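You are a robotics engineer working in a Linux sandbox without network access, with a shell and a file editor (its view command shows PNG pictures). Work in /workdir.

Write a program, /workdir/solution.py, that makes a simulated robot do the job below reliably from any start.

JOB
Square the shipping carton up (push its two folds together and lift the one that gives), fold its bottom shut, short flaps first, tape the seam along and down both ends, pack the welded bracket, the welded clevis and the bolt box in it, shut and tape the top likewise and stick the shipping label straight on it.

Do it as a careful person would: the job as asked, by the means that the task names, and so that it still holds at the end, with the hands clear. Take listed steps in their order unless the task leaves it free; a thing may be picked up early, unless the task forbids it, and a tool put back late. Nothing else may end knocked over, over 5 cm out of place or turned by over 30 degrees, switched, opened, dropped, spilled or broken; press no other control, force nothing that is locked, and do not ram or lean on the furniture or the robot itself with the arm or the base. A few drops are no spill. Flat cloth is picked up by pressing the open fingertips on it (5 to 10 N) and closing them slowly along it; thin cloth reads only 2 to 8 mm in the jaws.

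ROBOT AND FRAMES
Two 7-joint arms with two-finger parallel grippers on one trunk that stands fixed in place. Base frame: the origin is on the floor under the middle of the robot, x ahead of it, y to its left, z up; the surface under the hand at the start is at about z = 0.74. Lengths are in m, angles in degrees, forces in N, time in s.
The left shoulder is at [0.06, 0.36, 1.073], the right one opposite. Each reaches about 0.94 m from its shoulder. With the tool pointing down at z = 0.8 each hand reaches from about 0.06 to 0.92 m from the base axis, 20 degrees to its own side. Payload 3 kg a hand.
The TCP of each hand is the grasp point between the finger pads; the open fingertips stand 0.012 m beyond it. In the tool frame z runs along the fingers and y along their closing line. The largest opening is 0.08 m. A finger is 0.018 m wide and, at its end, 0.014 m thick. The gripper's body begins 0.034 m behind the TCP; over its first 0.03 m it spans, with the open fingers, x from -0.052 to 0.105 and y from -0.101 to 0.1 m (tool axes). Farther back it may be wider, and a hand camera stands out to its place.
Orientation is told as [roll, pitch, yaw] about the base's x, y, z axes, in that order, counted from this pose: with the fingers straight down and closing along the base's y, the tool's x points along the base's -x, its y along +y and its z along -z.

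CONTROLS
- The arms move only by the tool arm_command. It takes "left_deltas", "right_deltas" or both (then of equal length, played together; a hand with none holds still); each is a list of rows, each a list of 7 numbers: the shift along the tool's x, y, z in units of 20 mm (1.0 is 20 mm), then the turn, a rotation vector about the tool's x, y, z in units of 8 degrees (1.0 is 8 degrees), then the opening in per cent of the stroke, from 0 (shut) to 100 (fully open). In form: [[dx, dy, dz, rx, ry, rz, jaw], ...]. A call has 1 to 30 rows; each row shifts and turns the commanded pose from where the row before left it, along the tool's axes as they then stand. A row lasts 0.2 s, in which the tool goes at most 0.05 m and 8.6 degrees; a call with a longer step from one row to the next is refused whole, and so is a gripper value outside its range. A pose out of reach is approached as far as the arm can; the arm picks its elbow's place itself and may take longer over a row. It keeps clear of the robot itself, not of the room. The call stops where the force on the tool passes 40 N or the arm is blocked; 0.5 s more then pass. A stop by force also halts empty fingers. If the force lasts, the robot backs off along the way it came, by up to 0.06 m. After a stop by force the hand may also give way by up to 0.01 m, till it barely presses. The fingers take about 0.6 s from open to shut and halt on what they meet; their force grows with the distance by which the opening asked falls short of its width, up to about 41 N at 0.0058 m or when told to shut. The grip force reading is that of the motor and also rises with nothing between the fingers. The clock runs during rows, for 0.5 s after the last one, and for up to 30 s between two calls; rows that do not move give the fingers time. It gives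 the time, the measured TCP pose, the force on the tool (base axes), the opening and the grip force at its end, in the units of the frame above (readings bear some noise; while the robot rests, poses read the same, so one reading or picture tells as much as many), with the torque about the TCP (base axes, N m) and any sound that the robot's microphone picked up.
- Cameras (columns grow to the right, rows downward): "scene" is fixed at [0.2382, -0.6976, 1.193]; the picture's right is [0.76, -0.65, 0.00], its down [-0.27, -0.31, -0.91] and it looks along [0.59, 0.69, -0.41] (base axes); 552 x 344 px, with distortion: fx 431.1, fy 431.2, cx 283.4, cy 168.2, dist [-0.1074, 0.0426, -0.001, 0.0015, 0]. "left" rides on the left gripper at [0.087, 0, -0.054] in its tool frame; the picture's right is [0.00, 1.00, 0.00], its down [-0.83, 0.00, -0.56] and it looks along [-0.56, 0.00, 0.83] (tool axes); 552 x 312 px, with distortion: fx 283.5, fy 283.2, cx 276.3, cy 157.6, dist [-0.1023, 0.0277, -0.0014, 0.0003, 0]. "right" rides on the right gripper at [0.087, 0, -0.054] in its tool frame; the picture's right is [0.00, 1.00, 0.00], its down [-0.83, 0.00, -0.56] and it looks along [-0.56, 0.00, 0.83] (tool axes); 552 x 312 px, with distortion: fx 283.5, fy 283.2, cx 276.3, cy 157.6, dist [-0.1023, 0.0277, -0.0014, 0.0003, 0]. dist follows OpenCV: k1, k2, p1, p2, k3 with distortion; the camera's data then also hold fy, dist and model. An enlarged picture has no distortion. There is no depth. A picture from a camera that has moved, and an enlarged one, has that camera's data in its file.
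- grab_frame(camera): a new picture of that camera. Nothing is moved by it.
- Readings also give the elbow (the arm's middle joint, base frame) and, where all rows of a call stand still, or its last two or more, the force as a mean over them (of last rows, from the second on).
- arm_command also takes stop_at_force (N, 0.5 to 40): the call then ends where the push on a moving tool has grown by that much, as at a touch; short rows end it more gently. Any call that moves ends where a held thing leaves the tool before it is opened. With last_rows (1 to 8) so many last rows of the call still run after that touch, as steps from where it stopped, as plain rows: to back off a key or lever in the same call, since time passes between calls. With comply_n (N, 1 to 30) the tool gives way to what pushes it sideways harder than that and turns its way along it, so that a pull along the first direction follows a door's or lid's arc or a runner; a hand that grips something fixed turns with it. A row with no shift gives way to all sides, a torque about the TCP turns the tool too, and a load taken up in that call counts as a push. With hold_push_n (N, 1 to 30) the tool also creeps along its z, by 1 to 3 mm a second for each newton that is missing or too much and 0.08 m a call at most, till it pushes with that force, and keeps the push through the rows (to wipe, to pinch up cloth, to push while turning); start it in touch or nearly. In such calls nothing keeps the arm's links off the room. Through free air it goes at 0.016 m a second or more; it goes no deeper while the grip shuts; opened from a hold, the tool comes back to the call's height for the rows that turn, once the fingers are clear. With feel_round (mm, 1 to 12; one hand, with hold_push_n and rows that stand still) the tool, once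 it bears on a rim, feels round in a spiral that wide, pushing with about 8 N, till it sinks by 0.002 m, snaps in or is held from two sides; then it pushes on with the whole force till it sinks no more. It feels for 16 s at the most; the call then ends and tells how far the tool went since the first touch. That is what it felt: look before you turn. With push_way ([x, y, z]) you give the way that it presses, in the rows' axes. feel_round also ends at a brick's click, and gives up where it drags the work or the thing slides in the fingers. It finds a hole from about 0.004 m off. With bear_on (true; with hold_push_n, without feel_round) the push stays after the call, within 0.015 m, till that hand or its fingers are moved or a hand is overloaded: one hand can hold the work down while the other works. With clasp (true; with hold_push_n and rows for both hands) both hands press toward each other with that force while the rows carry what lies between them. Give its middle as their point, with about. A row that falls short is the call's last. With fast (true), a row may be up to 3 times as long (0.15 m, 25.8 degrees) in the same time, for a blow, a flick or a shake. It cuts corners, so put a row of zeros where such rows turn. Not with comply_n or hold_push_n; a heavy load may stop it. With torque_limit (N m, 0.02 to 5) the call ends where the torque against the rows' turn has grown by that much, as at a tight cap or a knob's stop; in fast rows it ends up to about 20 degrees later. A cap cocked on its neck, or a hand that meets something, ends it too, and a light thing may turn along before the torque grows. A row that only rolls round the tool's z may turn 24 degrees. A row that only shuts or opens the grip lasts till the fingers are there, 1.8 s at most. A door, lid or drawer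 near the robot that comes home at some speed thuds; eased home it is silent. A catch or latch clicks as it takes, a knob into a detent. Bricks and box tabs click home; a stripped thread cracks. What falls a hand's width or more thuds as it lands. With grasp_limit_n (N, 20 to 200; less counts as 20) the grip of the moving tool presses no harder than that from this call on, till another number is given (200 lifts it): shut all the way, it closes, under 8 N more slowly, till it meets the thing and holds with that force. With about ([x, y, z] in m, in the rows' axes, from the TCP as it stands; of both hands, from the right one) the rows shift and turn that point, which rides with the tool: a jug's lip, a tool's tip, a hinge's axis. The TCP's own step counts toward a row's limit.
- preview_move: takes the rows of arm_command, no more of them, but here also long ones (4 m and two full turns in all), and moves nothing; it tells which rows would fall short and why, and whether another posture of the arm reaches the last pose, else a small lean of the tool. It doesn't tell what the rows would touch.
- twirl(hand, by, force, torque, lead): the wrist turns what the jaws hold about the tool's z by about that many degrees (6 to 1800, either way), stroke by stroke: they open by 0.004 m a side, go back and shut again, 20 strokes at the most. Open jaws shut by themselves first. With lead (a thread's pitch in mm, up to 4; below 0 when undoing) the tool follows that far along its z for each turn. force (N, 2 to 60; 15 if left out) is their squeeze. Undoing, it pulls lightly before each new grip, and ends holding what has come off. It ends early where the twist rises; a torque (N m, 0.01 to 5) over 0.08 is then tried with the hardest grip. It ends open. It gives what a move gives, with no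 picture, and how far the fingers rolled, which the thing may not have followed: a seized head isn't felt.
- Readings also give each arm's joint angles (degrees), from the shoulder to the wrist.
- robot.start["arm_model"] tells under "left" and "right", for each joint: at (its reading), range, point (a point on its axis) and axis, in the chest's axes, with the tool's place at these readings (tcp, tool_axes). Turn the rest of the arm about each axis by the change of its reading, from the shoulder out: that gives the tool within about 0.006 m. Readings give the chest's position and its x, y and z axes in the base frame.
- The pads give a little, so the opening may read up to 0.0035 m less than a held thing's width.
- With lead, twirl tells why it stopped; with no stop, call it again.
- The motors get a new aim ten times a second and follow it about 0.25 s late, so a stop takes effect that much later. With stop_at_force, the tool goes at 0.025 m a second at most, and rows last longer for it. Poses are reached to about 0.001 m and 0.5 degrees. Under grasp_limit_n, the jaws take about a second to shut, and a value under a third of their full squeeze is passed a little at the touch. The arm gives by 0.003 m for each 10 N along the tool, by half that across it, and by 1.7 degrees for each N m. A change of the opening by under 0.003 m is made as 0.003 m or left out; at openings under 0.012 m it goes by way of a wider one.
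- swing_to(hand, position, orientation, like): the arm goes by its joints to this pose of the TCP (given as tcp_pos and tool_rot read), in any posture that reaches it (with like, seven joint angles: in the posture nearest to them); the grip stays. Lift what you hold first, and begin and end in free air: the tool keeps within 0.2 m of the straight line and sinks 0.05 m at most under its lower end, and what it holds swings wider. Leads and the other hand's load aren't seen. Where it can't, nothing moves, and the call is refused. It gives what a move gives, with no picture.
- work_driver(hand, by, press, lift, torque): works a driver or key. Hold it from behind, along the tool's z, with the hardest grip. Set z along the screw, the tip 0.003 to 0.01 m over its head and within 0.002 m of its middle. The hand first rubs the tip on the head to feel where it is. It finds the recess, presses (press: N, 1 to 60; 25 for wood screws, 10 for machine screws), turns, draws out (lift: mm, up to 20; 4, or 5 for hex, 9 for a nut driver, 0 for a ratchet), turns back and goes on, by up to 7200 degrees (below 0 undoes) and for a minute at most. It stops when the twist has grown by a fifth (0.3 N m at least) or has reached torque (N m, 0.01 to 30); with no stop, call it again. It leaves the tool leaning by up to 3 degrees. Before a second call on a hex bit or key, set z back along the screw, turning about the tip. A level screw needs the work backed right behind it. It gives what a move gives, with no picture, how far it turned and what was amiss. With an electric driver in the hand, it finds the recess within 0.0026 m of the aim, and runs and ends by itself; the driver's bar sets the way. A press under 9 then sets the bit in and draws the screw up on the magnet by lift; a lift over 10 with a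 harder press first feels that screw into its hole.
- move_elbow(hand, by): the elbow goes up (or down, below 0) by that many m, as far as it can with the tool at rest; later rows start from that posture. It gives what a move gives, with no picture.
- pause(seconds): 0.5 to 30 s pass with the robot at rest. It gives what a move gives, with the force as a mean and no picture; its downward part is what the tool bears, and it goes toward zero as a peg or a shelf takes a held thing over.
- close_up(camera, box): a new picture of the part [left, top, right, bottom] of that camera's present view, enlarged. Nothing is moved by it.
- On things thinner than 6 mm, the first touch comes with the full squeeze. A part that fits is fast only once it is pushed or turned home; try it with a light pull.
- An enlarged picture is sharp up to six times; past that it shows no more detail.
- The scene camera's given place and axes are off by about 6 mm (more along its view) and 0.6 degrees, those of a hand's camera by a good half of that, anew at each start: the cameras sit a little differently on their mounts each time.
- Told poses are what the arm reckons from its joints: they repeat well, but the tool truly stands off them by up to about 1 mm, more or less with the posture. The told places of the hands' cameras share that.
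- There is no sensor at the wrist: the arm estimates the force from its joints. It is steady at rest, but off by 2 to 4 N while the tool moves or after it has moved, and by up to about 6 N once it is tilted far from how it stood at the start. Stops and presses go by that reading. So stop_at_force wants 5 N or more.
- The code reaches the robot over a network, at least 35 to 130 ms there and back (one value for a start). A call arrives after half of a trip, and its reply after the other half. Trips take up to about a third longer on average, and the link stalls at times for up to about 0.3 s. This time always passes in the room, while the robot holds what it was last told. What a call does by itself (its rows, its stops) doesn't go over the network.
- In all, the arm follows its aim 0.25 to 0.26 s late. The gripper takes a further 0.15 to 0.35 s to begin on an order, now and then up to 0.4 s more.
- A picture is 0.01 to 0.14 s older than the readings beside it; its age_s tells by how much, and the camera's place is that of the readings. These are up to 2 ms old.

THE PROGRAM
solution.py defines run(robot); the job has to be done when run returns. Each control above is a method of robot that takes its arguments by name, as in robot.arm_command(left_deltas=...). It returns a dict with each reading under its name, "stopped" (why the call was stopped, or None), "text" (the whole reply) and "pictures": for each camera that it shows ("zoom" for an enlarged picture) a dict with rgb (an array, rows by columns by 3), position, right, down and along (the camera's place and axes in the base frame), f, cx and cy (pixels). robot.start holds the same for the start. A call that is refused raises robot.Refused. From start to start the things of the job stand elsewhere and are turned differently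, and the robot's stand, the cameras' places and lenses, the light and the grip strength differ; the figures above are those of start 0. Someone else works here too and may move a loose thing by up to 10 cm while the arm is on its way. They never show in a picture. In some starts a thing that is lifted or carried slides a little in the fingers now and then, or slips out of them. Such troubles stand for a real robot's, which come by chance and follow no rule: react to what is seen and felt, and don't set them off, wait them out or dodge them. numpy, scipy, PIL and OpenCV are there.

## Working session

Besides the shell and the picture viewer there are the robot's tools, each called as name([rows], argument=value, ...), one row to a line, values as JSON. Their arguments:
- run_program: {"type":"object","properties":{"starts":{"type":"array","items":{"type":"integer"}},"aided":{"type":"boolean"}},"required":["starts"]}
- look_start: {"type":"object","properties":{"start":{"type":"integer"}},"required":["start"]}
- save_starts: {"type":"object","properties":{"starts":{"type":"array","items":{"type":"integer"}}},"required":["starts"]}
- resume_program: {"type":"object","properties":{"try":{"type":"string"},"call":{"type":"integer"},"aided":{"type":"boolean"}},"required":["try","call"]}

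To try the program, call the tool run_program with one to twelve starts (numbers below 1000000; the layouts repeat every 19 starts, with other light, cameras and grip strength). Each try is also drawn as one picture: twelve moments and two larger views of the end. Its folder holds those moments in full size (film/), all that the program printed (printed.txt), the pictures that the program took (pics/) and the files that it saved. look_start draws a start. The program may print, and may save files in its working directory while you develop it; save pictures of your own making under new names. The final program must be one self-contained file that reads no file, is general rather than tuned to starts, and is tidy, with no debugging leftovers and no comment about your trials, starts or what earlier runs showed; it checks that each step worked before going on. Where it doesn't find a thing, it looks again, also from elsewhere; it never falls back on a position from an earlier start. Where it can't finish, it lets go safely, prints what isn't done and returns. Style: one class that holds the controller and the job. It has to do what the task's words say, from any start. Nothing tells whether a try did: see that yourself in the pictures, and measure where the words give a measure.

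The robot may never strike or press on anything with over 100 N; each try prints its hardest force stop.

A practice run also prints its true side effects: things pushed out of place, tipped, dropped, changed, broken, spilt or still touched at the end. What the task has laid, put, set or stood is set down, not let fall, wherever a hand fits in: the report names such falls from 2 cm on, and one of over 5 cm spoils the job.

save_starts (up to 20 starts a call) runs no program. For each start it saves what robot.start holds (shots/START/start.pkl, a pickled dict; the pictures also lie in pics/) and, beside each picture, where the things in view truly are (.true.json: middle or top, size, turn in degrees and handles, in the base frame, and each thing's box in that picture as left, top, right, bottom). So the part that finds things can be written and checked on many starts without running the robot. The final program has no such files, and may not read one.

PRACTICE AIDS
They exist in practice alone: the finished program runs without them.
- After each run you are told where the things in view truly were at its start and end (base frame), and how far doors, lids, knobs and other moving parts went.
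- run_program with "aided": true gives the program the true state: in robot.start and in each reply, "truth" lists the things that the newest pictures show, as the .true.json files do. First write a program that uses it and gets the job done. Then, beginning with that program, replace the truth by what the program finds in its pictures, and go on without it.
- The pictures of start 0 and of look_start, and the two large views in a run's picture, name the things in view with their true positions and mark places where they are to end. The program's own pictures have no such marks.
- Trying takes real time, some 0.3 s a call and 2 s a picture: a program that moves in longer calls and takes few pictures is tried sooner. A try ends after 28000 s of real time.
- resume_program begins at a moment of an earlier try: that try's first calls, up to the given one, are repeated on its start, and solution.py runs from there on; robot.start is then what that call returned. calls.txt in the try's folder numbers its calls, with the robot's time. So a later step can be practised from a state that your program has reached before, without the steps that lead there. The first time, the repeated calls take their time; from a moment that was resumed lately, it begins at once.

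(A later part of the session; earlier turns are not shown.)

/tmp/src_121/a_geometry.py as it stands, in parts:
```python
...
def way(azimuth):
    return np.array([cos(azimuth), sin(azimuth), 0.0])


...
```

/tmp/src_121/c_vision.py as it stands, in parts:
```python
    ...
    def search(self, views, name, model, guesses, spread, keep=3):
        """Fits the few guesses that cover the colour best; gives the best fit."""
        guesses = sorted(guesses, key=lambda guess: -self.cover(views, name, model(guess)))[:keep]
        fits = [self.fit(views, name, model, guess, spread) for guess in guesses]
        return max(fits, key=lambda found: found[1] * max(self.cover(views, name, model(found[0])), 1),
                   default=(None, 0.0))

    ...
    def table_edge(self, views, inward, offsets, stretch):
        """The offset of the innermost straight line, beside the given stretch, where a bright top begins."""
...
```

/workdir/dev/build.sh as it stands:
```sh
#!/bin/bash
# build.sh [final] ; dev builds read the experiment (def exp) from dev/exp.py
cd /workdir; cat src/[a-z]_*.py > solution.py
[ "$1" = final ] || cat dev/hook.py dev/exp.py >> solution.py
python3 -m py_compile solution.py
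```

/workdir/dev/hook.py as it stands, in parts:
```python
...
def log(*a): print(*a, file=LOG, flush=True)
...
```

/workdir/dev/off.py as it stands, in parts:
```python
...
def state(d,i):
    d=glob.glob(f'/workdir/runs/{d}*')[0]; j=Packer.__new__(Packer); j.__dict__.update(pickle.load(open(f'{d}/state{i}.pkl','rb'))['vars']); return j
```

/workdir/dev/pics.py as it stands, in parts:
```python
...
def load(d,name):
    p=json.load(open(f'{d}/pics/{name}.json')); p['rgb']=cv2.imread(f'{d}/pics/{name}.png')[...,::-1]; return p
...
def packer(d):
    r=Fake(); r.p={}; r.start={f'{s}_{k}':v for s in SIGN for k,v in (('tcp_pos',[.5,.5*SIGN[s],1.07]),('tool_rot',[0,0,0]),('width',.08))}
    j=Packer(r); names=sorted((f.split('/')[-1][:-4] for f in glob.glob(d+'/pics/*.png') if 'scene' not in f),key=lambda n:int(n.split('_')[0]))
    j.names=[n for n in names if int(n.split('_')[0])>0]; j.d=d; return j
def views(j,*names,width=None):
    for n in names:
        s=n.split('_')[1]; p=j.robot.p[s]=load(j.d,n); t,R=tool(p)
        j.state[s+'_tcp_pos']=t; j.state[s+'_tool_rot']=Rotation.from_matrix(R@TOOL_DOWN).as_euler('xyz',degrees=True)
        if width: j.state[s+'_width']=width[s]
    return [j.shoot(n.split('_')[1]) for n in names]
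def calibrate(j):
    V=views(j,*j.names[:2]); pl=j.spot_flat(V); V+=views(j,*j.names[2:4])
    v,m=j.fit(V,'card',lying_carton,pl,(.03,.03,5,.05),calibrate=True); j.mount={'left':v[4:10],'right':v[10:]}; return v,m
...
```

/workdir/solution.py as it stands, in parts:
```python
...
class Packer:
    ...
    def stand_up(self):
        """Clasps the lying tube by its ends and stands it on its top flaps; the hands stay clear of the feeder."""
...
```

```bash
cd /workdir; cat dev/verify.py
```

```text
# verify.py runprefix first count : contact sheet of the tape ends, the contents and the label
import sys,glob,json,cv2,numpy as np
ds=sorted(glob.glob(f'/workdir/runs/{sys.argv[1]}*'))[int(sys.argv[2]):][:int(sys.argv[3])]
rows=[]
for d in ds:
    P=[]
    for f in sorted(glob.glob(d+'/pics/*_right.json'),key=lambda f:int(f.split('/')[-1].split('_')[0])):
        j=json.load(open(f)); j=j.get('camera',j); P.append((f[:-5]+'.png',j['position'][2],np.degrees(np.arccos(-j['along'][2]))))
    bot=[p for p,z,t in P if abs(z-1.058)<.006 and abs(t-34)<3]; top=[p for p,z,t in P if abs(z-.984)<.006 and abs(t-34)<3]
    pk=[p for p,z,t in P if abs(z-1.08)<.006 and abs(t-8)<1.2]
    sel=bot[-2:]+pk[-1:]+top[-2:]+[P[-1][0]]
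    print(d.split('/')[-1],len(bot)//2,len(pk),len(top)//2)
    ims=[cv2.resize(cv2.imread(p)[:,96:456],None,fx=.85,fy=.85,interpolation=cv2.INTER_AREA) for p in sel]
    while len(ims)<6: ims.append(ims[0]*0)
    r=np.hstack(ims); cv2.putText(r,d[-3:],(4,18),0,.6,(0,255,255),2); rows.append(r)
cv2.imwrite('/workdir/out/s.png',np.vstack(rows))
```

```bash
cd /workdir; cp solution.py /tmp/final_121.py; cat > out/code.py <<'EOF'
j.places['carton']=np.array([0.601,-0.19,-85.0,80.5]); j.front_edge=0.525; j.midway=-0.22
log(j.state['left_joint angles'], j.state['right_joint angles'])
try: j.stand_up()
except RuntimeError as e: log('ERR', e, j.state['text'])
EOF
echo '{"code":"/workdir/out/code.py"}' > out/cfg.json; dev/build.sh
```

```text
(no output)
```

resume_program(try="121_start507", call=68)

```text
start 507: the program ran to its end; ended at 139 s after 8 calls; force stops 0; side effects: none; picture: runs/122_start507/film.png
truly, at the start (base frame, m): shipping carton middle [0.713, -0.2, 0.742], turned -62.0 degrees; welded bracket middle [0.622, 0.031, 0.759], turned -163.0 degrees; shipping carton inside top [0.674, -0.221, 0.818], turned -62.0 degrees; welded clevis middle [0.607, 0.265, 0.759], turned 123.0 degrees; bolt box middle [0.594, 0.161, 0.756], turned 81.0 degrees; shipping label middle [0.778, 0.054, 0.815], turned -60.0 degrees; shipping carton left bottom flap middle [0.621, -0.21, 0.748], turned to 0.0 degrees (shut 90.0, open 0.0); shipping carton front bottom flap middle [0.635, -0.242, 0.742], turned to 0.0 degrees (shut 90.0, open 0.0); shipping carton left wall middle [0.696, -0.169, 0.748], turned to 2.0 degrees (shut 90.0, open 0.0); shipping carton back bottom flap middle [0.705, -0.374, 0.751], turned to 0.0 degrees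 (shut 90.0, open 0.0); shipping carton back wall middle [0.784, -0.332, 0.751], turned to 178.0 degrees (shut 90.0, open 0.0); shipping carton right bottom flap middle [0.726, -0.404, 0.744], turned to -0.0 degrees (shut 90.0, open 0.0); shipping carton left top flap middle [0.771, -0.129, 0.748], turned to 0.0 degrees (shut 90.0, open 0.0); shipping carton front top flap middle [0.791, -0.158, 0.742], turned to 0.0 degrees (shut 90.0, open 0.0); shipping carton back top flap middle [0.862, -0.29, 0.751], turned to 0.0 degrees (shut 90.0, open 0.0); label feeder middle [0.8, 0.067, 0.777], turned -60.0 degrees
truly, at the end (base frame, m): shipping carton middle [0.544, -0.221, 0.866], turned -90.0 degrees; welded bracket middle [0.676, 0.349, 0.759], turned -160.0 degrees; welded clevis middle [0.607, 0.265, 0.759], turned 123.0 degrees; bolt box middle [0.594, 0.161, 0.756], turned 81.0 degrees; shipping label middle [0.778, 0.054, 0.815], turned -60.0 degrees; shipping carton left bottom flap middle [0.621, -0.109, 0.951], turned to 0.0 degrees (shut 90.0, open 0.0); shipping carton right bottom flap middle [0.62, -0.332, 0.951], turned to -0.0 degrees (shut 90.0, open 0.0); shipping carton left wall middle [0.621, -0.109, 0.866], turned to 90.2 degrees (shut 90.0, open 0.0); shipping carton right wall middle [0.62, -0.332, 0.866], turned to 90.2 degrees (shut 90.0, open 0.0); shipping carton back bottom flap middle [0.698, -0.221, 0.955], turned to 0.0 degrees (shut 90.0, open 0.0); shipping carton front bottom flap middle [0.544, -0.221, 0.955], turned to 0.1 degrees (shut 90.0, open 0.0); shipping carton back wall middle [0.698, -0.221, 0.866], turned to 89.8 degrees (shut 90.0, open 0.0); shipping carton left top flap middle [0.621, -0.109, 0.782], turned to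 0.0 degrees (shut 90.0, open 0.0); shipping carton right top flap middle [0.62, -0.332, 0.782], turned to -0.0 degrees (shut 90.0, open 0.0); shipping carton back top flap middle [0.697, -0.221, 0.778], turned to 0.5 degrees (shut 90.0, open 0.0); shipping carton front top flap middle [0.544, -0.221, 0.778], turned to 0.1 degrees (shut 90.0, open 0.0)
truly, parts that move: shipping carton left bottom flap turns from 90 (shut) to 0 (open) degrees: 0 at the start, 0 to 0 on the way, 0 at the end; shipping carton front bottom flap turns from 90 (shut) to 0 (open) degrees: 0 at the start, 0 to 0.1 on the way, 0.1 at the end; shipping carton left wall turns from 90 (shut) to 0 (open) degrees: 2 at the start, 2 to 135 on the way, 90.2 at the end; shipping carton back bottom flap turns from 90 (shut) to 0 (open) degrees: 0 at the start, 0 to 0 on the way, 0 at the end; shipping carton back wall turns from 90 (shut) to 0 (open) degrees: 178 at the start, 45 to 178 on the way, 89.8 at the end; shipping carton right bottom flap turns from 90 (shut) to 0 (open) degrees: -0 at the start, -0 to -0 on the way, -0 at the end; shipping carton left top flap turns from 90 (shut) to 0 (open) degrees: 0 at the start, 0 to 0 on the way, 0 at the end; shipping carton front top flap turns from 90 (shut) to 0 (open) degrees: 0 at the start, 0 to 0.1 on the way, 0.1 at the end
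```

```bash
cd /workdir; cat runs/122_start507/log.txt | cut -c1-330; cat dev/pics.py | head -40; cat src/c_vision.py | sed -n 1,60p
```

```text
[11.5, 19.9, 22.2, 102.1, -7.6, 59.0, -53.6] [8.6, 9.9, -14.9, 116.5, -1.5, 52.2, -115.3]
#1 124 stand_up/travel L 568,-34,886 F-0,-1,1 w43.9 q-21,56,61,131,9,-30,-105 R 597,-349,887 F-1,-2,-1 w44.0 q-0,19,-12,130,80,60,-184
#2 126 stand_up L 570,-48,827 F1,-2,1 w43.9 q-15,64,54,125,2,-33,-103 R 595,-335,828 F3,-1,-0 w44.0 q-1,27,-10,128,86,59,-191
#3 128 stand_up L 572,-64,827 F-2,12,2 w43.9 q-10,62,51,123,0,-32,-97 R 594,-320,828 F4,-12,-0 w43.9 q0,26,-9,129,88,57,-191
#4 130 stand_up L 630,-93,925 F2,10,-2 w44.0 q-11,53,54,114,0,-14,-93 R 629,-349,927 F-2,-12,-0 w44.0 q-0,16,-11,128,81,56,-176
#5 134 stand_up L 633,-93,925 F0,13,1 w43.8 q-5,67,49,70,23,73,-46 R 631,-350,926 F-0,-12,-0 w43.9 q-4,49,-13,77,46,116,-85
#6 136 stand_up L 633,-92,885 F-2,12,1 w44.3 q-4,71,48,68,22,72,-49 R 632,-349,888 F-2,-11,6 w44.4 q-5,52,-12,76,46,114,-87
#7 137 stand_up L 631,-78,885 F2,1,1 w43.9 q-6,69,48,71,23,72,-50 R 631,-364,886 F0,-1,0 w44.0 q-6,53,-12,75,45,115,-88
#8 139 stand_up L 630,-50,1024 F2,0,2 w43.9 q-23,38,61,108,20,30,-80 R 630,-390,1026 F0,1,1 w44.0 q-2,15,-16,110,50,80,-129
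# offline views from an unaided run's pics/
import sys,glob,json,cv2,numpy as np
src=''.join(open(p).read() for p in sorted(glob.glob('/workdir/src/[a-z]_*.py'))); exec(src)
np.set_printoptions(precision=3,suppress=True,linewidth=200)
class Fake:
    def grab_frame(s,camera): return {'pictures':{camera:s.p[camera]}}
def load(d,name):
    p=json.load(open(f'{d}/pics/{name}.json')); p['rgb']=cv2.imread(f'{d}/pics/{name}.png')[...,::-1]; return p
def tool(p):
    C=np.column_stack([p['right'],p['down'],p['along']]); L=np.array([[0,1,0],[-.829,0,-.559],[-.559,0,.829]]).T
    R=C@L.T; return np.array(p['position'])-R@CAMERA_PLACE,R
def packer(d):
    r=Fake(); r.p={}; r.start={f'{s}_{k}':v for s in SIGN for k,v in (('tcp_pos',[.5,.5*SIGN[s],1.07]),('tool_rot',[0,0,0]),('width',.08))}
    j=Packer(r); names=sorted((f.split('/')[-1][:-4] for f in glob.glob(d+'/pics/*.png') if 'scene' not in f),key=lambda n:int(n.split('_')[0]))
    j.names=[n for n in names if int(n.split('_')[0])>0]; j.d=d; return j
def views(j,*names,width=None):
    for n in names:
        s=n.split('_')[1]; p=j.robot.p[s]=load(j.d,n); t,R=tool(p)
        j.state[s+'_tcp_pos']=t; j.state[s+'_tool_rot']=Rotation.from_matrix(R@TOOL_DOWN).as_euler('xyz',degrees=True)
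        if width: j.state[s+'_width']=width[s]
    return [j.shoot(n.split('_')[1]) for n in names]
def calibrate(j):
    V=views(j,*j.names[:2]); pl=j.spot_flat(V); V+=views(j,*j.names[2:4])
    v,m=j.fit(V,'card',lying_carton,pl,(.03,.03,5,.05),calibrate=True); j.mount={'left':v[4:10],'right':v[10:]}; return v,m
def overlay(j,view,name,solids):
    im=load(j.d,name); lens=view['lens']; u=cv2.undistort(np.ascontiguousarray(im['rgb'][...,::-1]),lens,np.array(im['dist'],float))
    c=cv2.cvtColor((j.colour(view,'card')*255*np.where(view['open'],1,.4)).astype(np.uint8),cv2.COLOR_GRAY2BGR)
    for s in solids:
        h=cv2.convexHull(j.project(view,s).astype(np.int32)); cv2.polylines(u,[h],True,(0,255,0),1); cv2.polylines(c,[h],True,(0,0,255),1)
    return np.hstack([u,c])
    # ------------------------------------------------------------------ seeing

    def shoot(self, side):
        """A new picture of that hand's camera: undistorted, as tint and light, with the hands masked out."""
        picture = self.robot.grab_frame(camera=side)["pictures"][side]
        lens = np.array([[picture["f"], 0, picture["cx"]],
                         [0, picture.get("fy", picture["f"]), picture["cy"]], [0, 0, 1]])
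        rgb = cv2.undistort(np.asarray(picture["rgb"], np.float32), lens, np.array(picture.get("dist", [0.0] * 5)))
        rgb = cv2.GaussianBlur(rgb, (0, 0), 0.8) + 4
        light = rgb[..., 1]
        tint = np.log(rgb[..., ::2] / light[..., None])
        if side not in self.grey:
            table = (light > np.median(light)) & (np.abs(tint - [0.03, -0.07]).max(axis=2) < 0.16)
            self.grey[side] = np.median(tint[table], axis=0), np.median(light[table])
        view = {"side": side, "lens": lens, "origin": np.array(picture["position"]),
                "axes": np.column_stack([picture["right"], picture["down"], picture["along"]]),
                "tint": tint - self.grey[side][0], "light": light / self.grey[side][1]}
        hands = []
        for each in SIGN:
            position, rotation = self.pose(each)
            solids = hand_shape(self.state[each + "_width"])[:2 if each == side else None]
            hands += [solid @ rotation.T + position for solid in solids]
        view["open"] = cv2.dilate(self.paint(view, hands), np.ones((13, 13))) == 0
        return view

    def camera(self, view, mount=None):
        """The true place and axes of a view's camera; mount is its shift and turn on the hand."""
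        mount = self.mount[view["side"]] if mount is None else mount
        return view["origin"] + view["axes"] @ mount[:3], view["axes"] @ Rotation.from_rotvec(mount[3:]).as_matrix()

    def project(self, view, points, mount=None):
        origin, frame = self.camera(view, mount)
        local = (points - origin) @ frame @ view["lens"].T
        return local[..., :2] / np.maximum(local[..., 2:], 0.02)

    def ground(self, view, pixel, height):
        """The point at that height which shows in this pixel."""
        origin, frame = self.camera(view)
        ray = frame @ np.linalg.solve(view["lens"], [pixel[0], pixel[1], 1.0])
        return origin + ray * (height - origin[2]) / min(ray[2], -1e-3)

    def paint(self, view, solids):
        """The pixels that the solids cover."""
        canvas = np.zeros(view["light"].shape, np.uint8)
        origin, frame = self.camera(view)
        for solid in solids:
            if ((solid - origin) @ frame[:, 2]).min() > 0.005:
                hull = cv2.convexHull((self.project(view, solid) * 8).astype(np.int32))
                cv2.fillConvexPoly(canvas, hull, 1, shift=3)
        return canvas

    def sample(self, view, image, points):
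        """The image's values at these points of the room; nan where they are out of sight."""
        pixels = self.project(view, points).astype(np.float32).reshape(-1, points.shape[-2], 2)
        image = np.where(view["open"], image, np.nan).astype(np.float32)
        return cv2.remap(image, pixels, None, cv2.INTER_LINEAR, borderValue=np.nan).reshape(points.shape[:-1])

    def colour(self, view, name):
        """How much each pixel looks like the named thing, from 0 to 1."""
        if name not in view:
```

```bash
cd /workdir; python3 - <<'EOF'
import pickle,glob
s=pickle.load(open(glob.glob('shots/*/start.pkl')[0],'rb'))
for h in ('left','right'): print(h,[j['range'] for j in s['arm_model'][h]['joints']] if 'joints' in s['arm_model'][h] else s['arm_model'][h])
EOF
cd dev; python3 - <<'EOF'
from pics import *
j=packer('/workdir/runs/121_start507'); print(calibrate(j))
V=views(j,*j.names[:2])
print(j.table_edge(V, way(0), np.arange(0.44, 0.62, 0.002), np.arange(-0.5, 0.25, 0.01)))
for a,b,sh in (('040_left','041_right',2),('043_left','044_right',2),('047_left','048_right',2),('085_left','086_right',80),('105_left','106_right',80),('143_left','144_right',80)):
    V=views(j,a,b); print(a,j.search(V,'card',lying_carton,[(0.6,-0.19,-88,sh),(0.6,-0.24,-88,sh),(0.65,-0.24,-78,sh)],(0.04,0.04,10,15)))
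EOF
```

```text
left {'at': [9.63, -10.14, 6.49, 128.87, 1.27, 61.17, 15.38], 'range': [[-164.0, 164.0], [-99.0, 99.0], [-164.0, 164.0], [6.0, 174.0], [-164.0, 164.0], [-33.0, 179.0], [-209.0, 119.0]], 'point': [[0.06, 0.36, 0.0], [0.06, 0.36, 0.0], [0.0052, 0.3693, 0.3111], [0.0831, 0.3466, 0.3255], [0.4454, 0.245, 0.2129], [0.4454, 0.245, 0.2129], [0.5303, 0.2216, 0.1059]], 'axis': [[0.0, 0.0, -1.0], [0.1673, 0.9859, 0.0], [0.1736, -0.0294, -0.9844], [0.2759, 0.961, 0.0199], [-0.845, 0.2326, 0.4816], [0.2656, 0.9641, 0.0005], [-0.0008, -0.0003, 1.0]], 'slides': [False, False, False, False, False, False, False], 'tcp': [0.5304, 0.2216, 0.0059], 'tool_axes': [[-1.0, 0.0004, -0.0008], [0.0004, 1.0, 0.0003], [0.0008, 0.0003, -1.0]]}
right {'at': [7.39, -28.03, 5.84, 145.48, 3.14, 62.48, 11.05], 'range': [[-164.0, 164.0], [-99.0, 99.0], [-164.0, 164.0], [6.0, 174.0], [-164.0, 164.0], [-33.0, 179.0], [-209.0, 119.0]], 'point': [[0.06, -0.36, 0.0], [0.06, -0.36, 0.0], [-0.0873, -0.3791, 0.2789], [-0.0165, -0.3615, 0.3175], [0.3541, -0.284, 0.213], [0.3541, -0.284, 0.213], [0.4404, -0.267, 0.106]], 'axis': [[0.0, 0.0, 1.0], [-0.1287, 0.9917, 0.0], [-0.466, -0.0605, 0.8827], [-0.2172, 0.975, -0.0478], [0.87, 0.1711, -0.4623], [-0.1926, 0.9813, 0.0007], [-0.0004, 0.0007, -1.0]], 'slides': [False, False, False, False, False, False, False], 'tcp': [0.4404, -0.267, 0.006], 'tool_axes': [[-1.0, -0.0008, 0.0004], [-0.0008, 1.0, 0.0007], [-0.0004, 0.0007, -1.0]]}
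(array([  0.749,  -0.266, -61.71 ,   2.006,  -0.001,  -0.001,  -0.003,  -0.001,  -0.003,   0.002,  -0.001,   0.   ,   0.006,   0.   ,  -0.004,   0.003]), np.float64(0.9428152492668622))
0.53
040_left (array([  0.607,  -0.247, -84.59 ,   1.822]), np.float64(0.9448051948051948))
043_left (array([  0.607,  -0.249, -84.651,   2.572]), np.float64(0.996551724137931))
047_left (array([  0.607,  -0.248, -84.557,   2.376]), np.float64(0.9093406593406593))
085_left (array([  0.602,  -0.19 , -84.556,  80.641]), np.float64(0.8666666666666667))
105_left (array([  0.601,  -0.19 , -84.526,  80.227]), np.float64(0.9506578947368421))
143_left (array([  0.601,  -0.19 , -84.515,  80.381]), np.float64(0.9509803921568627))
```

```bash
cd /workdir; for d in runs/1[01]*; do [ -f $d/log.txt ] && grep -B4 -A1 'stand_up/travel' $d/log.txt | awk -v d=$d '/find_lying/{p=$4" "$5" "$6" "$7" "$8} / stand_up L/{print d, p, $5, $8, $10, $13, $14,$15,$16,$17}' | head -1; done | sort -k3 | cut -c1-200 | head -90
```

```text
(no output)
```

```bash
cd /workdir; ls -d runs/1[01]* | tr '\n' ' '; grep -l stand_up runs/*/log.txt | tail -5; grep -h -B5 -A2 'stand_up/travel' $(grep -l stand_up/travel runs/1*/log.txt | head -1) | cut -c1-220
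```

```text
runs/100_start237 runs/101_start247 runs/101_start248 runs/101_start249 runs/101_start254 runs/101_start256 runs/101_start263 runs/101_start265 runs/101_start268 runs/101_start273 runs/101_start275 runs/101_start282 runs/101_start284 runs/102_start275 runs/103_start275 runs/104_start275 runs/105_start275 runs/106_start275 runs/107_start256 runs/108_start247 runs/109_start247 runs/110_start275 runs/111_start300 runs/111_start301 runs/111_start302 runs/111_start303 runs/111_start304 runs/111_start305 runs/111_start306 runs/111_start307 runs/111_start308 runs/111_start309 runs/111_start310 runs/111_start311 runs/112_start312 runs/112_start313 runs/112_start314 runs/112_start315 runs/112_start316 runs/112_start317 runs/112_start318 runs/112_start322 runs/112_start323 runs/112_start324 runs/112_start325 runs/112_start328 runs/113_start300 runs/113_start301 runs/113_start302 runs/113_start304 runs/113_start305 runs/113_start308 runs/113_start309 runs/113_start311 runs/113_start316 runs/113_start317 runs/114_start309 runs/115_start309 runs/116_start309 runs/117_start300 runs/117_start302 runs/117_start305 runs/117_start308 runs/117_start310 runs/117_start312 runs/117_start316 runs/117_start317 runs/118_start400 runs/118_start401 runs/118_start402 runs/118_start403 runs/118_start404 runs/118_start405 runs/118_start406 runs/118_start407 runs/118_start408 runs/118_start409 runs/118_start410 runs/118_start411 runs/119_start412 runs/119_start413 runs/119_start414 runs/119_start415 runs/119_start416 runs/119_start417 runs/119_start418 runs/119_start431 runs/119_start432 runs/119_start434 runs/119_start435 runs/119_start437 runs/117_start310/log.txt
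runs/117_start312/log.txt
runs/117_start316/log.txt
runs/117_start317/log.txt
runs/122_start507/log.txt
#78 142 look/travel L 595,112,1016 F2,1,-0 w43.7 q25,10,-0,114,1,55,-66 R 633,-340,1009 F1,-2,-1 w44.0 q18,8,-15,119,-2,52,-106
#79 pic16 left
#80 pic17 right
  >> find_lying () [  0.5961  -0.105  -90.3343  80.6282]  match 0.99
     truth [0.596, -0.093, 0.742] -90.0 0 {'left wall': 80.7, 'right wall': 80.7, 'right top': -0.0, 'left bottom': 0.0, 'left top': 0.0, 'back wall': 99.3, 'back top': 0.0, 'right bottom': -0.0, 'back bottom': 0.0}
#81 146 stand_up/travel L 578,54,887 F-1,1,0 w43.7 q14,21,14,126,116,30,-188 R 577,-264,885 F1,0,1 w44.0 q15,15,-15,137,96,51,-186
#82 147 repeat/stand_up L 578,39,826 F-1,1,0 w43.7 q18,30,11,122,123,32,-196 R 577,-249,825 F2,2,0 w44.0 q15,24,-13,134,104,53,-193
#83 149 repeat/stand_up L 577,24,827 F-2,13,2 w43.6 q19,31,11,120,124,31,-196 R 578,-233,826 F3,-10,1 w44.2 q16,24,-12,134,106,51,-193
```

```bash
cd /workdir; python3 - <<'EOF'
import glob,re
rows=[]
for f in sorted(glob.glob('runs/1[01]*/log.txt')+glob.glob('runs/09*/log.txt')):
    L=open(f).read().split('\n'); p=None
    for i,l in enumerate(L):
        if '>> find_lying' in l: p=[float(x) for x in re.findall(r'-?\d+\.\d*',l)[:4]]
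        if 'stand_up/travel' in l and p:
            qs=[re.findall(r'q(\S+)',x) for x in L[i:i+8] if 'stand_up' in x]
            n=int(f.split('start')[1].split('/')[0]); 
            mn=min(int(q[0].split(',')[5]) for q in qs); r7=min(int(q[1].split(',')[6]) for q in qs); l7=min(int(q[0].split(',')[6]) for q in qs)
            l5=max(abs(int(q[0].split(',')[4])) for q in qs)
            rows.append((round(p[1],3),n%19,f[5:17],round(p[0],3),round(p[2],1),qs[1][0],'minL6',mn,'L5',l5,'L7',l7,'R7',r7,'!!' if any('!!' in x for x in L[i:i+8]) else '')); break
for r in sorted(rows): print(*r)
EOF
```

```text
-0.267 17 111_start302 0.603 -91.1 -6,67,54,112,5,-24,-106 minL6 -24 L5 29 L7 -106 R7 -192 
-0.265 5 092_start214 0.6 -89.2 2,60,41,113,-13,-28,-79 minL6 -28 L5 15 L7 -79 R7 -192 
-0.265 17 117_start302 0.604 -91.8 -7,68,56,112,8,-23,-112 minL6 -23 L5 31 L7 -112 R7 -192 
-0.263 2 101_start249 0.607 -90.5 -8,70,58,112,14,-25,-118 minL6 -25 L5 34 L7 -118 R7 -192 
-0.263 5 094_start233 0.597 -89.9 1,61,42,113,-13,-27,-80 minL6 -27 L5 16 L7 -80 R7 -192 
-0.263 17 113_start302 0.604 -89.7 -5,67,53,113,4,-26,-104 minL6 -26 L5 28 L7 -104 R7 -192 
-0.262 2 111_start306 0.599 -91.3 -5,65,50,113,-3,-24,-97 minL6 -24 L5 25 L7 -97 R7 -192 
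-0.261 5 111_start309 0.603 -92.1 -7,67,53,112,1,-23,-103 minL6 -23 L5 27 L7 -103 R7 -192 
-0.261 18 101_start284 0.604 -90.8 -7,67,54,113,6,-25,-108 minL6 -25 L5 29 L7 -108 R7 -192 
-0.26 5 112_start328 0.598 -90.1 -3,63,47,114,-7,-26,-90 minL6 -26 L5 22 L7 -90 R7 -192 
-0.26 15 094_start243 0.603 -89.3 -2,63,46,113,-5,-26,-90 minL6 -26 L5 20 L7 -90 R7 -192 
-0.26 15 113_start300 0.603 -89.6 -1,62,44,113,-11,-26,-84 minL6 -26 L5 18 L7 -84 R7 -192 
-0.259 2 101_start268 0.595 -89.4 1,60,42,114,-12,-28,-81 minL6 -28 L5 17 L7 -81 R7 -192 
-0.259 15 111_start300 0.603 -84.8 9,56,34,115,-10,-33,-72 minL6 -33 L5 18 L7 -72 R7 -190 
-0.259 18 101_start265 0.606 -90.6 -7,68,55,113,6,-25,-109 minL6 -25 L5 30 L7 -109 R7 -191 
-0.259 18 112_start322 0.606 -90.2 -1,62,43,113,-13,-25,-82 minL6 -25 L5 16 L7 -82 R7 -192 
-0.258 2 112_start325 0.597 -87.5 7,56,33,114,-18,-31,-68 minL6 -31 L5 23 L7 -68 R7 -192 
-0.258 5 113_start309 0.601 -91.1 -2,62,44,113,-13,-25,-84 minL6 -25 L5 17 L7 -84 R7 -192 
-0.257 9 092_start218 0.599 -90.5 -6,65,51,114,0,-25,-100 minL6 -25 L5 26 L7 -100 R7 -192 
-0.256 12 092_start221 0.653 -90.2 -4,67,47,104,-12,-18,-88 minL6 -18 L5 15 L7 -88 R7 -186 
-0.256 15 117_start300 0.606 -90.1 -2,62,44,113,-12,-26,-83 minL6 -26 L5 18 L7 -83 R7 -192 
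-0.255 12 094_start240 0.654 -89.7 -7,70,56,105,14,-19,-118 minL6 -19 L5 32 L7 -118 R7 -186 
-0.254 9 094_start237 0.596 -89.7 -7,66,52,116,2,-27,-103 minL6 -27 L5 28 L7 -103 R7 -193 
-0.254 9 101_start275 0.597 -89.4 -6,65,52,116,2,-27,-102 minL6 -27 L5 27 L7 -102 R7 -192 
-0.253 16 111_start301 0.604 -90.3 -8,68,56,114,9,-25,-112 minL6 -25 L5 31 L7 -112 R7 -192 
-0.252 9 101_start256 0.596 -89.2 -10,71,61,115,17,-29,-122 minL6 -29 L5 39 L7 -122 R7 -193 
-0.252 16 101_start263 0.597 -89.5 -6,65,50,116,-0,-27,-99 minL6 -27 L5 26 L7 -99 R7 -193 
-0.252 16 113_start301 0.604 -89.8 -7,67,53,114,5,-26,-106 minL6 -26 L5 29 L7 -106 R7 -192 
-0.251 12 112_start316 0.653 -90.2 -5,66,46,105,-12,-19,-88 minL6 -19 L5 15 L7 -88 R7 -187 
-0.25 6 111_start310 0.601 -89.4 -6,64,50,116,-2,-27,-97 minL6 -27 L5 25 L7 -97 R7 -192 
-0.25 12 113_start316 0.652 -90.0 -6,67,48,106,-10,-19,-91 minL6 -19 L5 16 L7 -91 R7 -186 
-0.25 16 101_start282 0.592 -89.4 -7,66,54,117,5,-28,-105 minL6 -28 L5 31 L7 -105 R7 -193 
-0.249 12 117_start316 0.652 -90.2 -6,66,47,106,-13,-18,-88 minL6 -18 L5 15 L7 -88 R7 -186 
-0.247 6 094_start234 0.603 -90.7 -8,66,52,115,-1,-25,-101 minL6 -25 L5 27 L7 -101 R7 -192 
-0.247 9 112_start313 0.6 -89.7 -7,65,51,116,0,-27,-100 minL6 -27 L5 27 L7 -100 R7 -192 
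-0.245 6 092_start215 0.602 -89.3 -8,66,53,116,2,-27,-102 minL6 -27 L5 28 L7 -102 R7 -192 
-0.245 6 117_start310 0.6 -89.5 -11,70,59,116,13,-27,-117 minL6 -27 L5 35 L7 -117 R7 -192 
-0.228 13 092_start222 0.6 -89.0 -7,62,47,118,-9,-28,-89 minL6 -28 L5 20 L7 -92 R7 -192 
-0.214 11 092_start220 0.601 -89.9 -17,72,63,119,19,-27,-129 minL6 -27 L5 40 L7 -129 R7 -193 
-0.211 4 111_start308 0.605 -90.6 -18,72,63,118,18,-26,-129 minL6 -26 L5 40 L7 -129 R7 -192 
-0.211 4 113_start308 0.602 -90.5 -19,73,64,119,20,-26,-131 minL6 -26 L5 43 L7 -132 R7 -193 
-0.211 4 117_start308 0.603 -89.6 -9,60,45,120,-16,-27,-84 minL6 -27 L5 16 L7 -84 R7 -192 
-0.209 11 094_start239 0.604 -91.2 -18,70,61,119,13,-25,-122 minL6 -25 L5 38 L7 -122 R7 -193 
-0.209 11 112_start315 0.604 -93.1 -19,72,64,118,20,-22,-132 minL6 -22 L5 39 L7 -132 R7 -193 
-0.205 10 094_start238 0.605 -90.9 -17,68,58,120,5,-24,-113 minL6 -24 L5 31 L7 -113 R7 -192 
-0.204 10 092_start219 0.598 -89.2 -15,66,55,122,0,-28,-105 minL6 -28 L5 27 L7 -105 R7 -192 
-0.204 14 092_start223 0.606 -90.3 -20,72,63,120,15,-26,-126 minL6 -26 L5 38 L7 -126 R7 -192 
-0.204 14 094_start242 0.597 -90.1 -22,76,68,120,26,-28,-139 minL6 -28 L5 46 L7 -139 R7 -193 
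-0.203 10 112_start314 0.595 -88.2 -15,66,56,123,3,-30,-107 minL6 -30 L5 29 L7 -107 R7 -193 
-0.203 14 112_start318 0.601 -89.9 -19,72,63,121,16,-27,-126 minL6 -27 L5 41 L7 -126 R7 -193 
-0.202 7 092_start216 0.604 -91.6 -20,73,65,119,21,-24,-133 minL6 -24 L5 41 L7 -133 R7 -193 
-0.202 7 094_start235 0.607 -93.2 -21,72,64,118,20,-21,-134 minL6 -21 L5 40 L7 -134 R7 -194 
-0.201 3 111_start307 0.605 -89.6 -20,72,63,120,16,-27,-126 minL6 -27 L5 40 L7 -126 R7 -192 
-0.201 7 101_start254 0.599 -92.0 -22,77,69,118,30,-25,-146 minL6 -26 L5 47 L7 -146 R7 -194 
-0.2 7 113_start311 0.601 -92.3 -23,79,72,117,38,-26,-156 minL6 -26 L5 57 L7 -157 R7 -194 
-0.199 7 101_start273 0.602 -92.6 -22,76,68,118,29,-24,-144 minL6 -24 L5 47 L7 -144 R7 -194 
-0.197 7 111_start311 0.598 -92.8 -24,81,74,116,44,-26,-163 minL6 -26 L5 57 L7 -164 R7 -194 
-0.184 13 117_start317 0.602 -90.9 -23,71,63,123,14,-25,-126 minL6 -25 L5 38 L7 -126 R7 -193 
-0.183 13 094_start241 0.607 -90.6 -22,69,60,122,9,-24,-120 minL6 -24 L5 36 L7 -120 R7 -193 
-0.183 13 113_start317 0.604 -91.8 -23,72,63,122,16,-24,-129 minL6 -24 L5 40 L7 -129 R7 -193 
-0.18 13 112_start317 0.603 -91.4 -24,72,64,122,18,-24,-131 minL6 -24 L5 40 L7 -131 R7 -193 
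-0.143 8 117_start312 0.604 -89.6 9,36,24,115,126,24,-202 minL6 14 L5 127 L7 -202 R7 -193 
-0.14 1 117_start305 0.651 -88.9 -29,76,69,117,34,-21,-150 minL6 -21 L5 47 L7 -150 R7 -188 
-0.14 8 092_start217 0.594 -89.8 9,34,23,117,127,25,-203 minL6 15 L5 128 L7 -203 R7 -194 
-0.14 8 112_start312 0.604 -89.8 7,36,25,115,125,24,-202 minL6 14 L5 126 L7 -202 R7 -193 
-0.139 1 092_start210 0.65 -88.8 -28,73,65,119,23,-21,-137 minL6 -22 L5 38 L7 -141 R7 -188 
-0.139 1 112_start324 0.651 -89.2 -28,74,66,118,26,-20,-141 minL6 -20 L5 39 L7 -141 R7 -188 
-0.138 1 094_start229 0.651 -89.9 -28,73,66,118,27,-19,-143 minL6 -19 L5 42 L7 -143 R7 -189 
-0.137 1 111_start305 0.654 -90.6 -29,73,66,117,30,-17,-145 minL6 -17 L5 45 L7 -145 R7 -189 
-0.137 1 113_start305 0.652 -88.6 -29,75,68,118,32,-21,-148 minL6 -21 L5 43 L7 -148 R7 -188 
-0.136 1 101_start248 0.649 -89.4 -30,75,68,118,33,-20,-149 minL6 -21 L5 51 L7 -152 R7 -189 
-0.135 8 094_start236 0.597 -90.0 6,35,26,117,125,24,-202 minL6 14 L5 126 L7 -202 R7 -194 
-0.105 0 101_start247 0.596 -90.3 18,30,11,122,123,32,-196 minL6 20 L5 124 L7 -196 R7 -193 
-0.104 0 092_start209 0.605 -89.6 10,32,18,120,122,29,-198 minL6 16 L5 124 L7 -199 R7 -193 
-0.103 0 112_start323 0.595 -89.7 17,30,11,122,124,33,-197 minL6 20 L5 125 L7 -197 R7 -194 
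-0.102 0 113_start304 0.595 -88.8 13,30,16,122,126,30,-200 minL6 17 L5 127 L7 -200 R7 -193 
-0.1 0 111_start304 0.596 -89.3 13,30,15,122,124,31,-198 minL6 18 L5 125 L7 -198 R7 -193 
```

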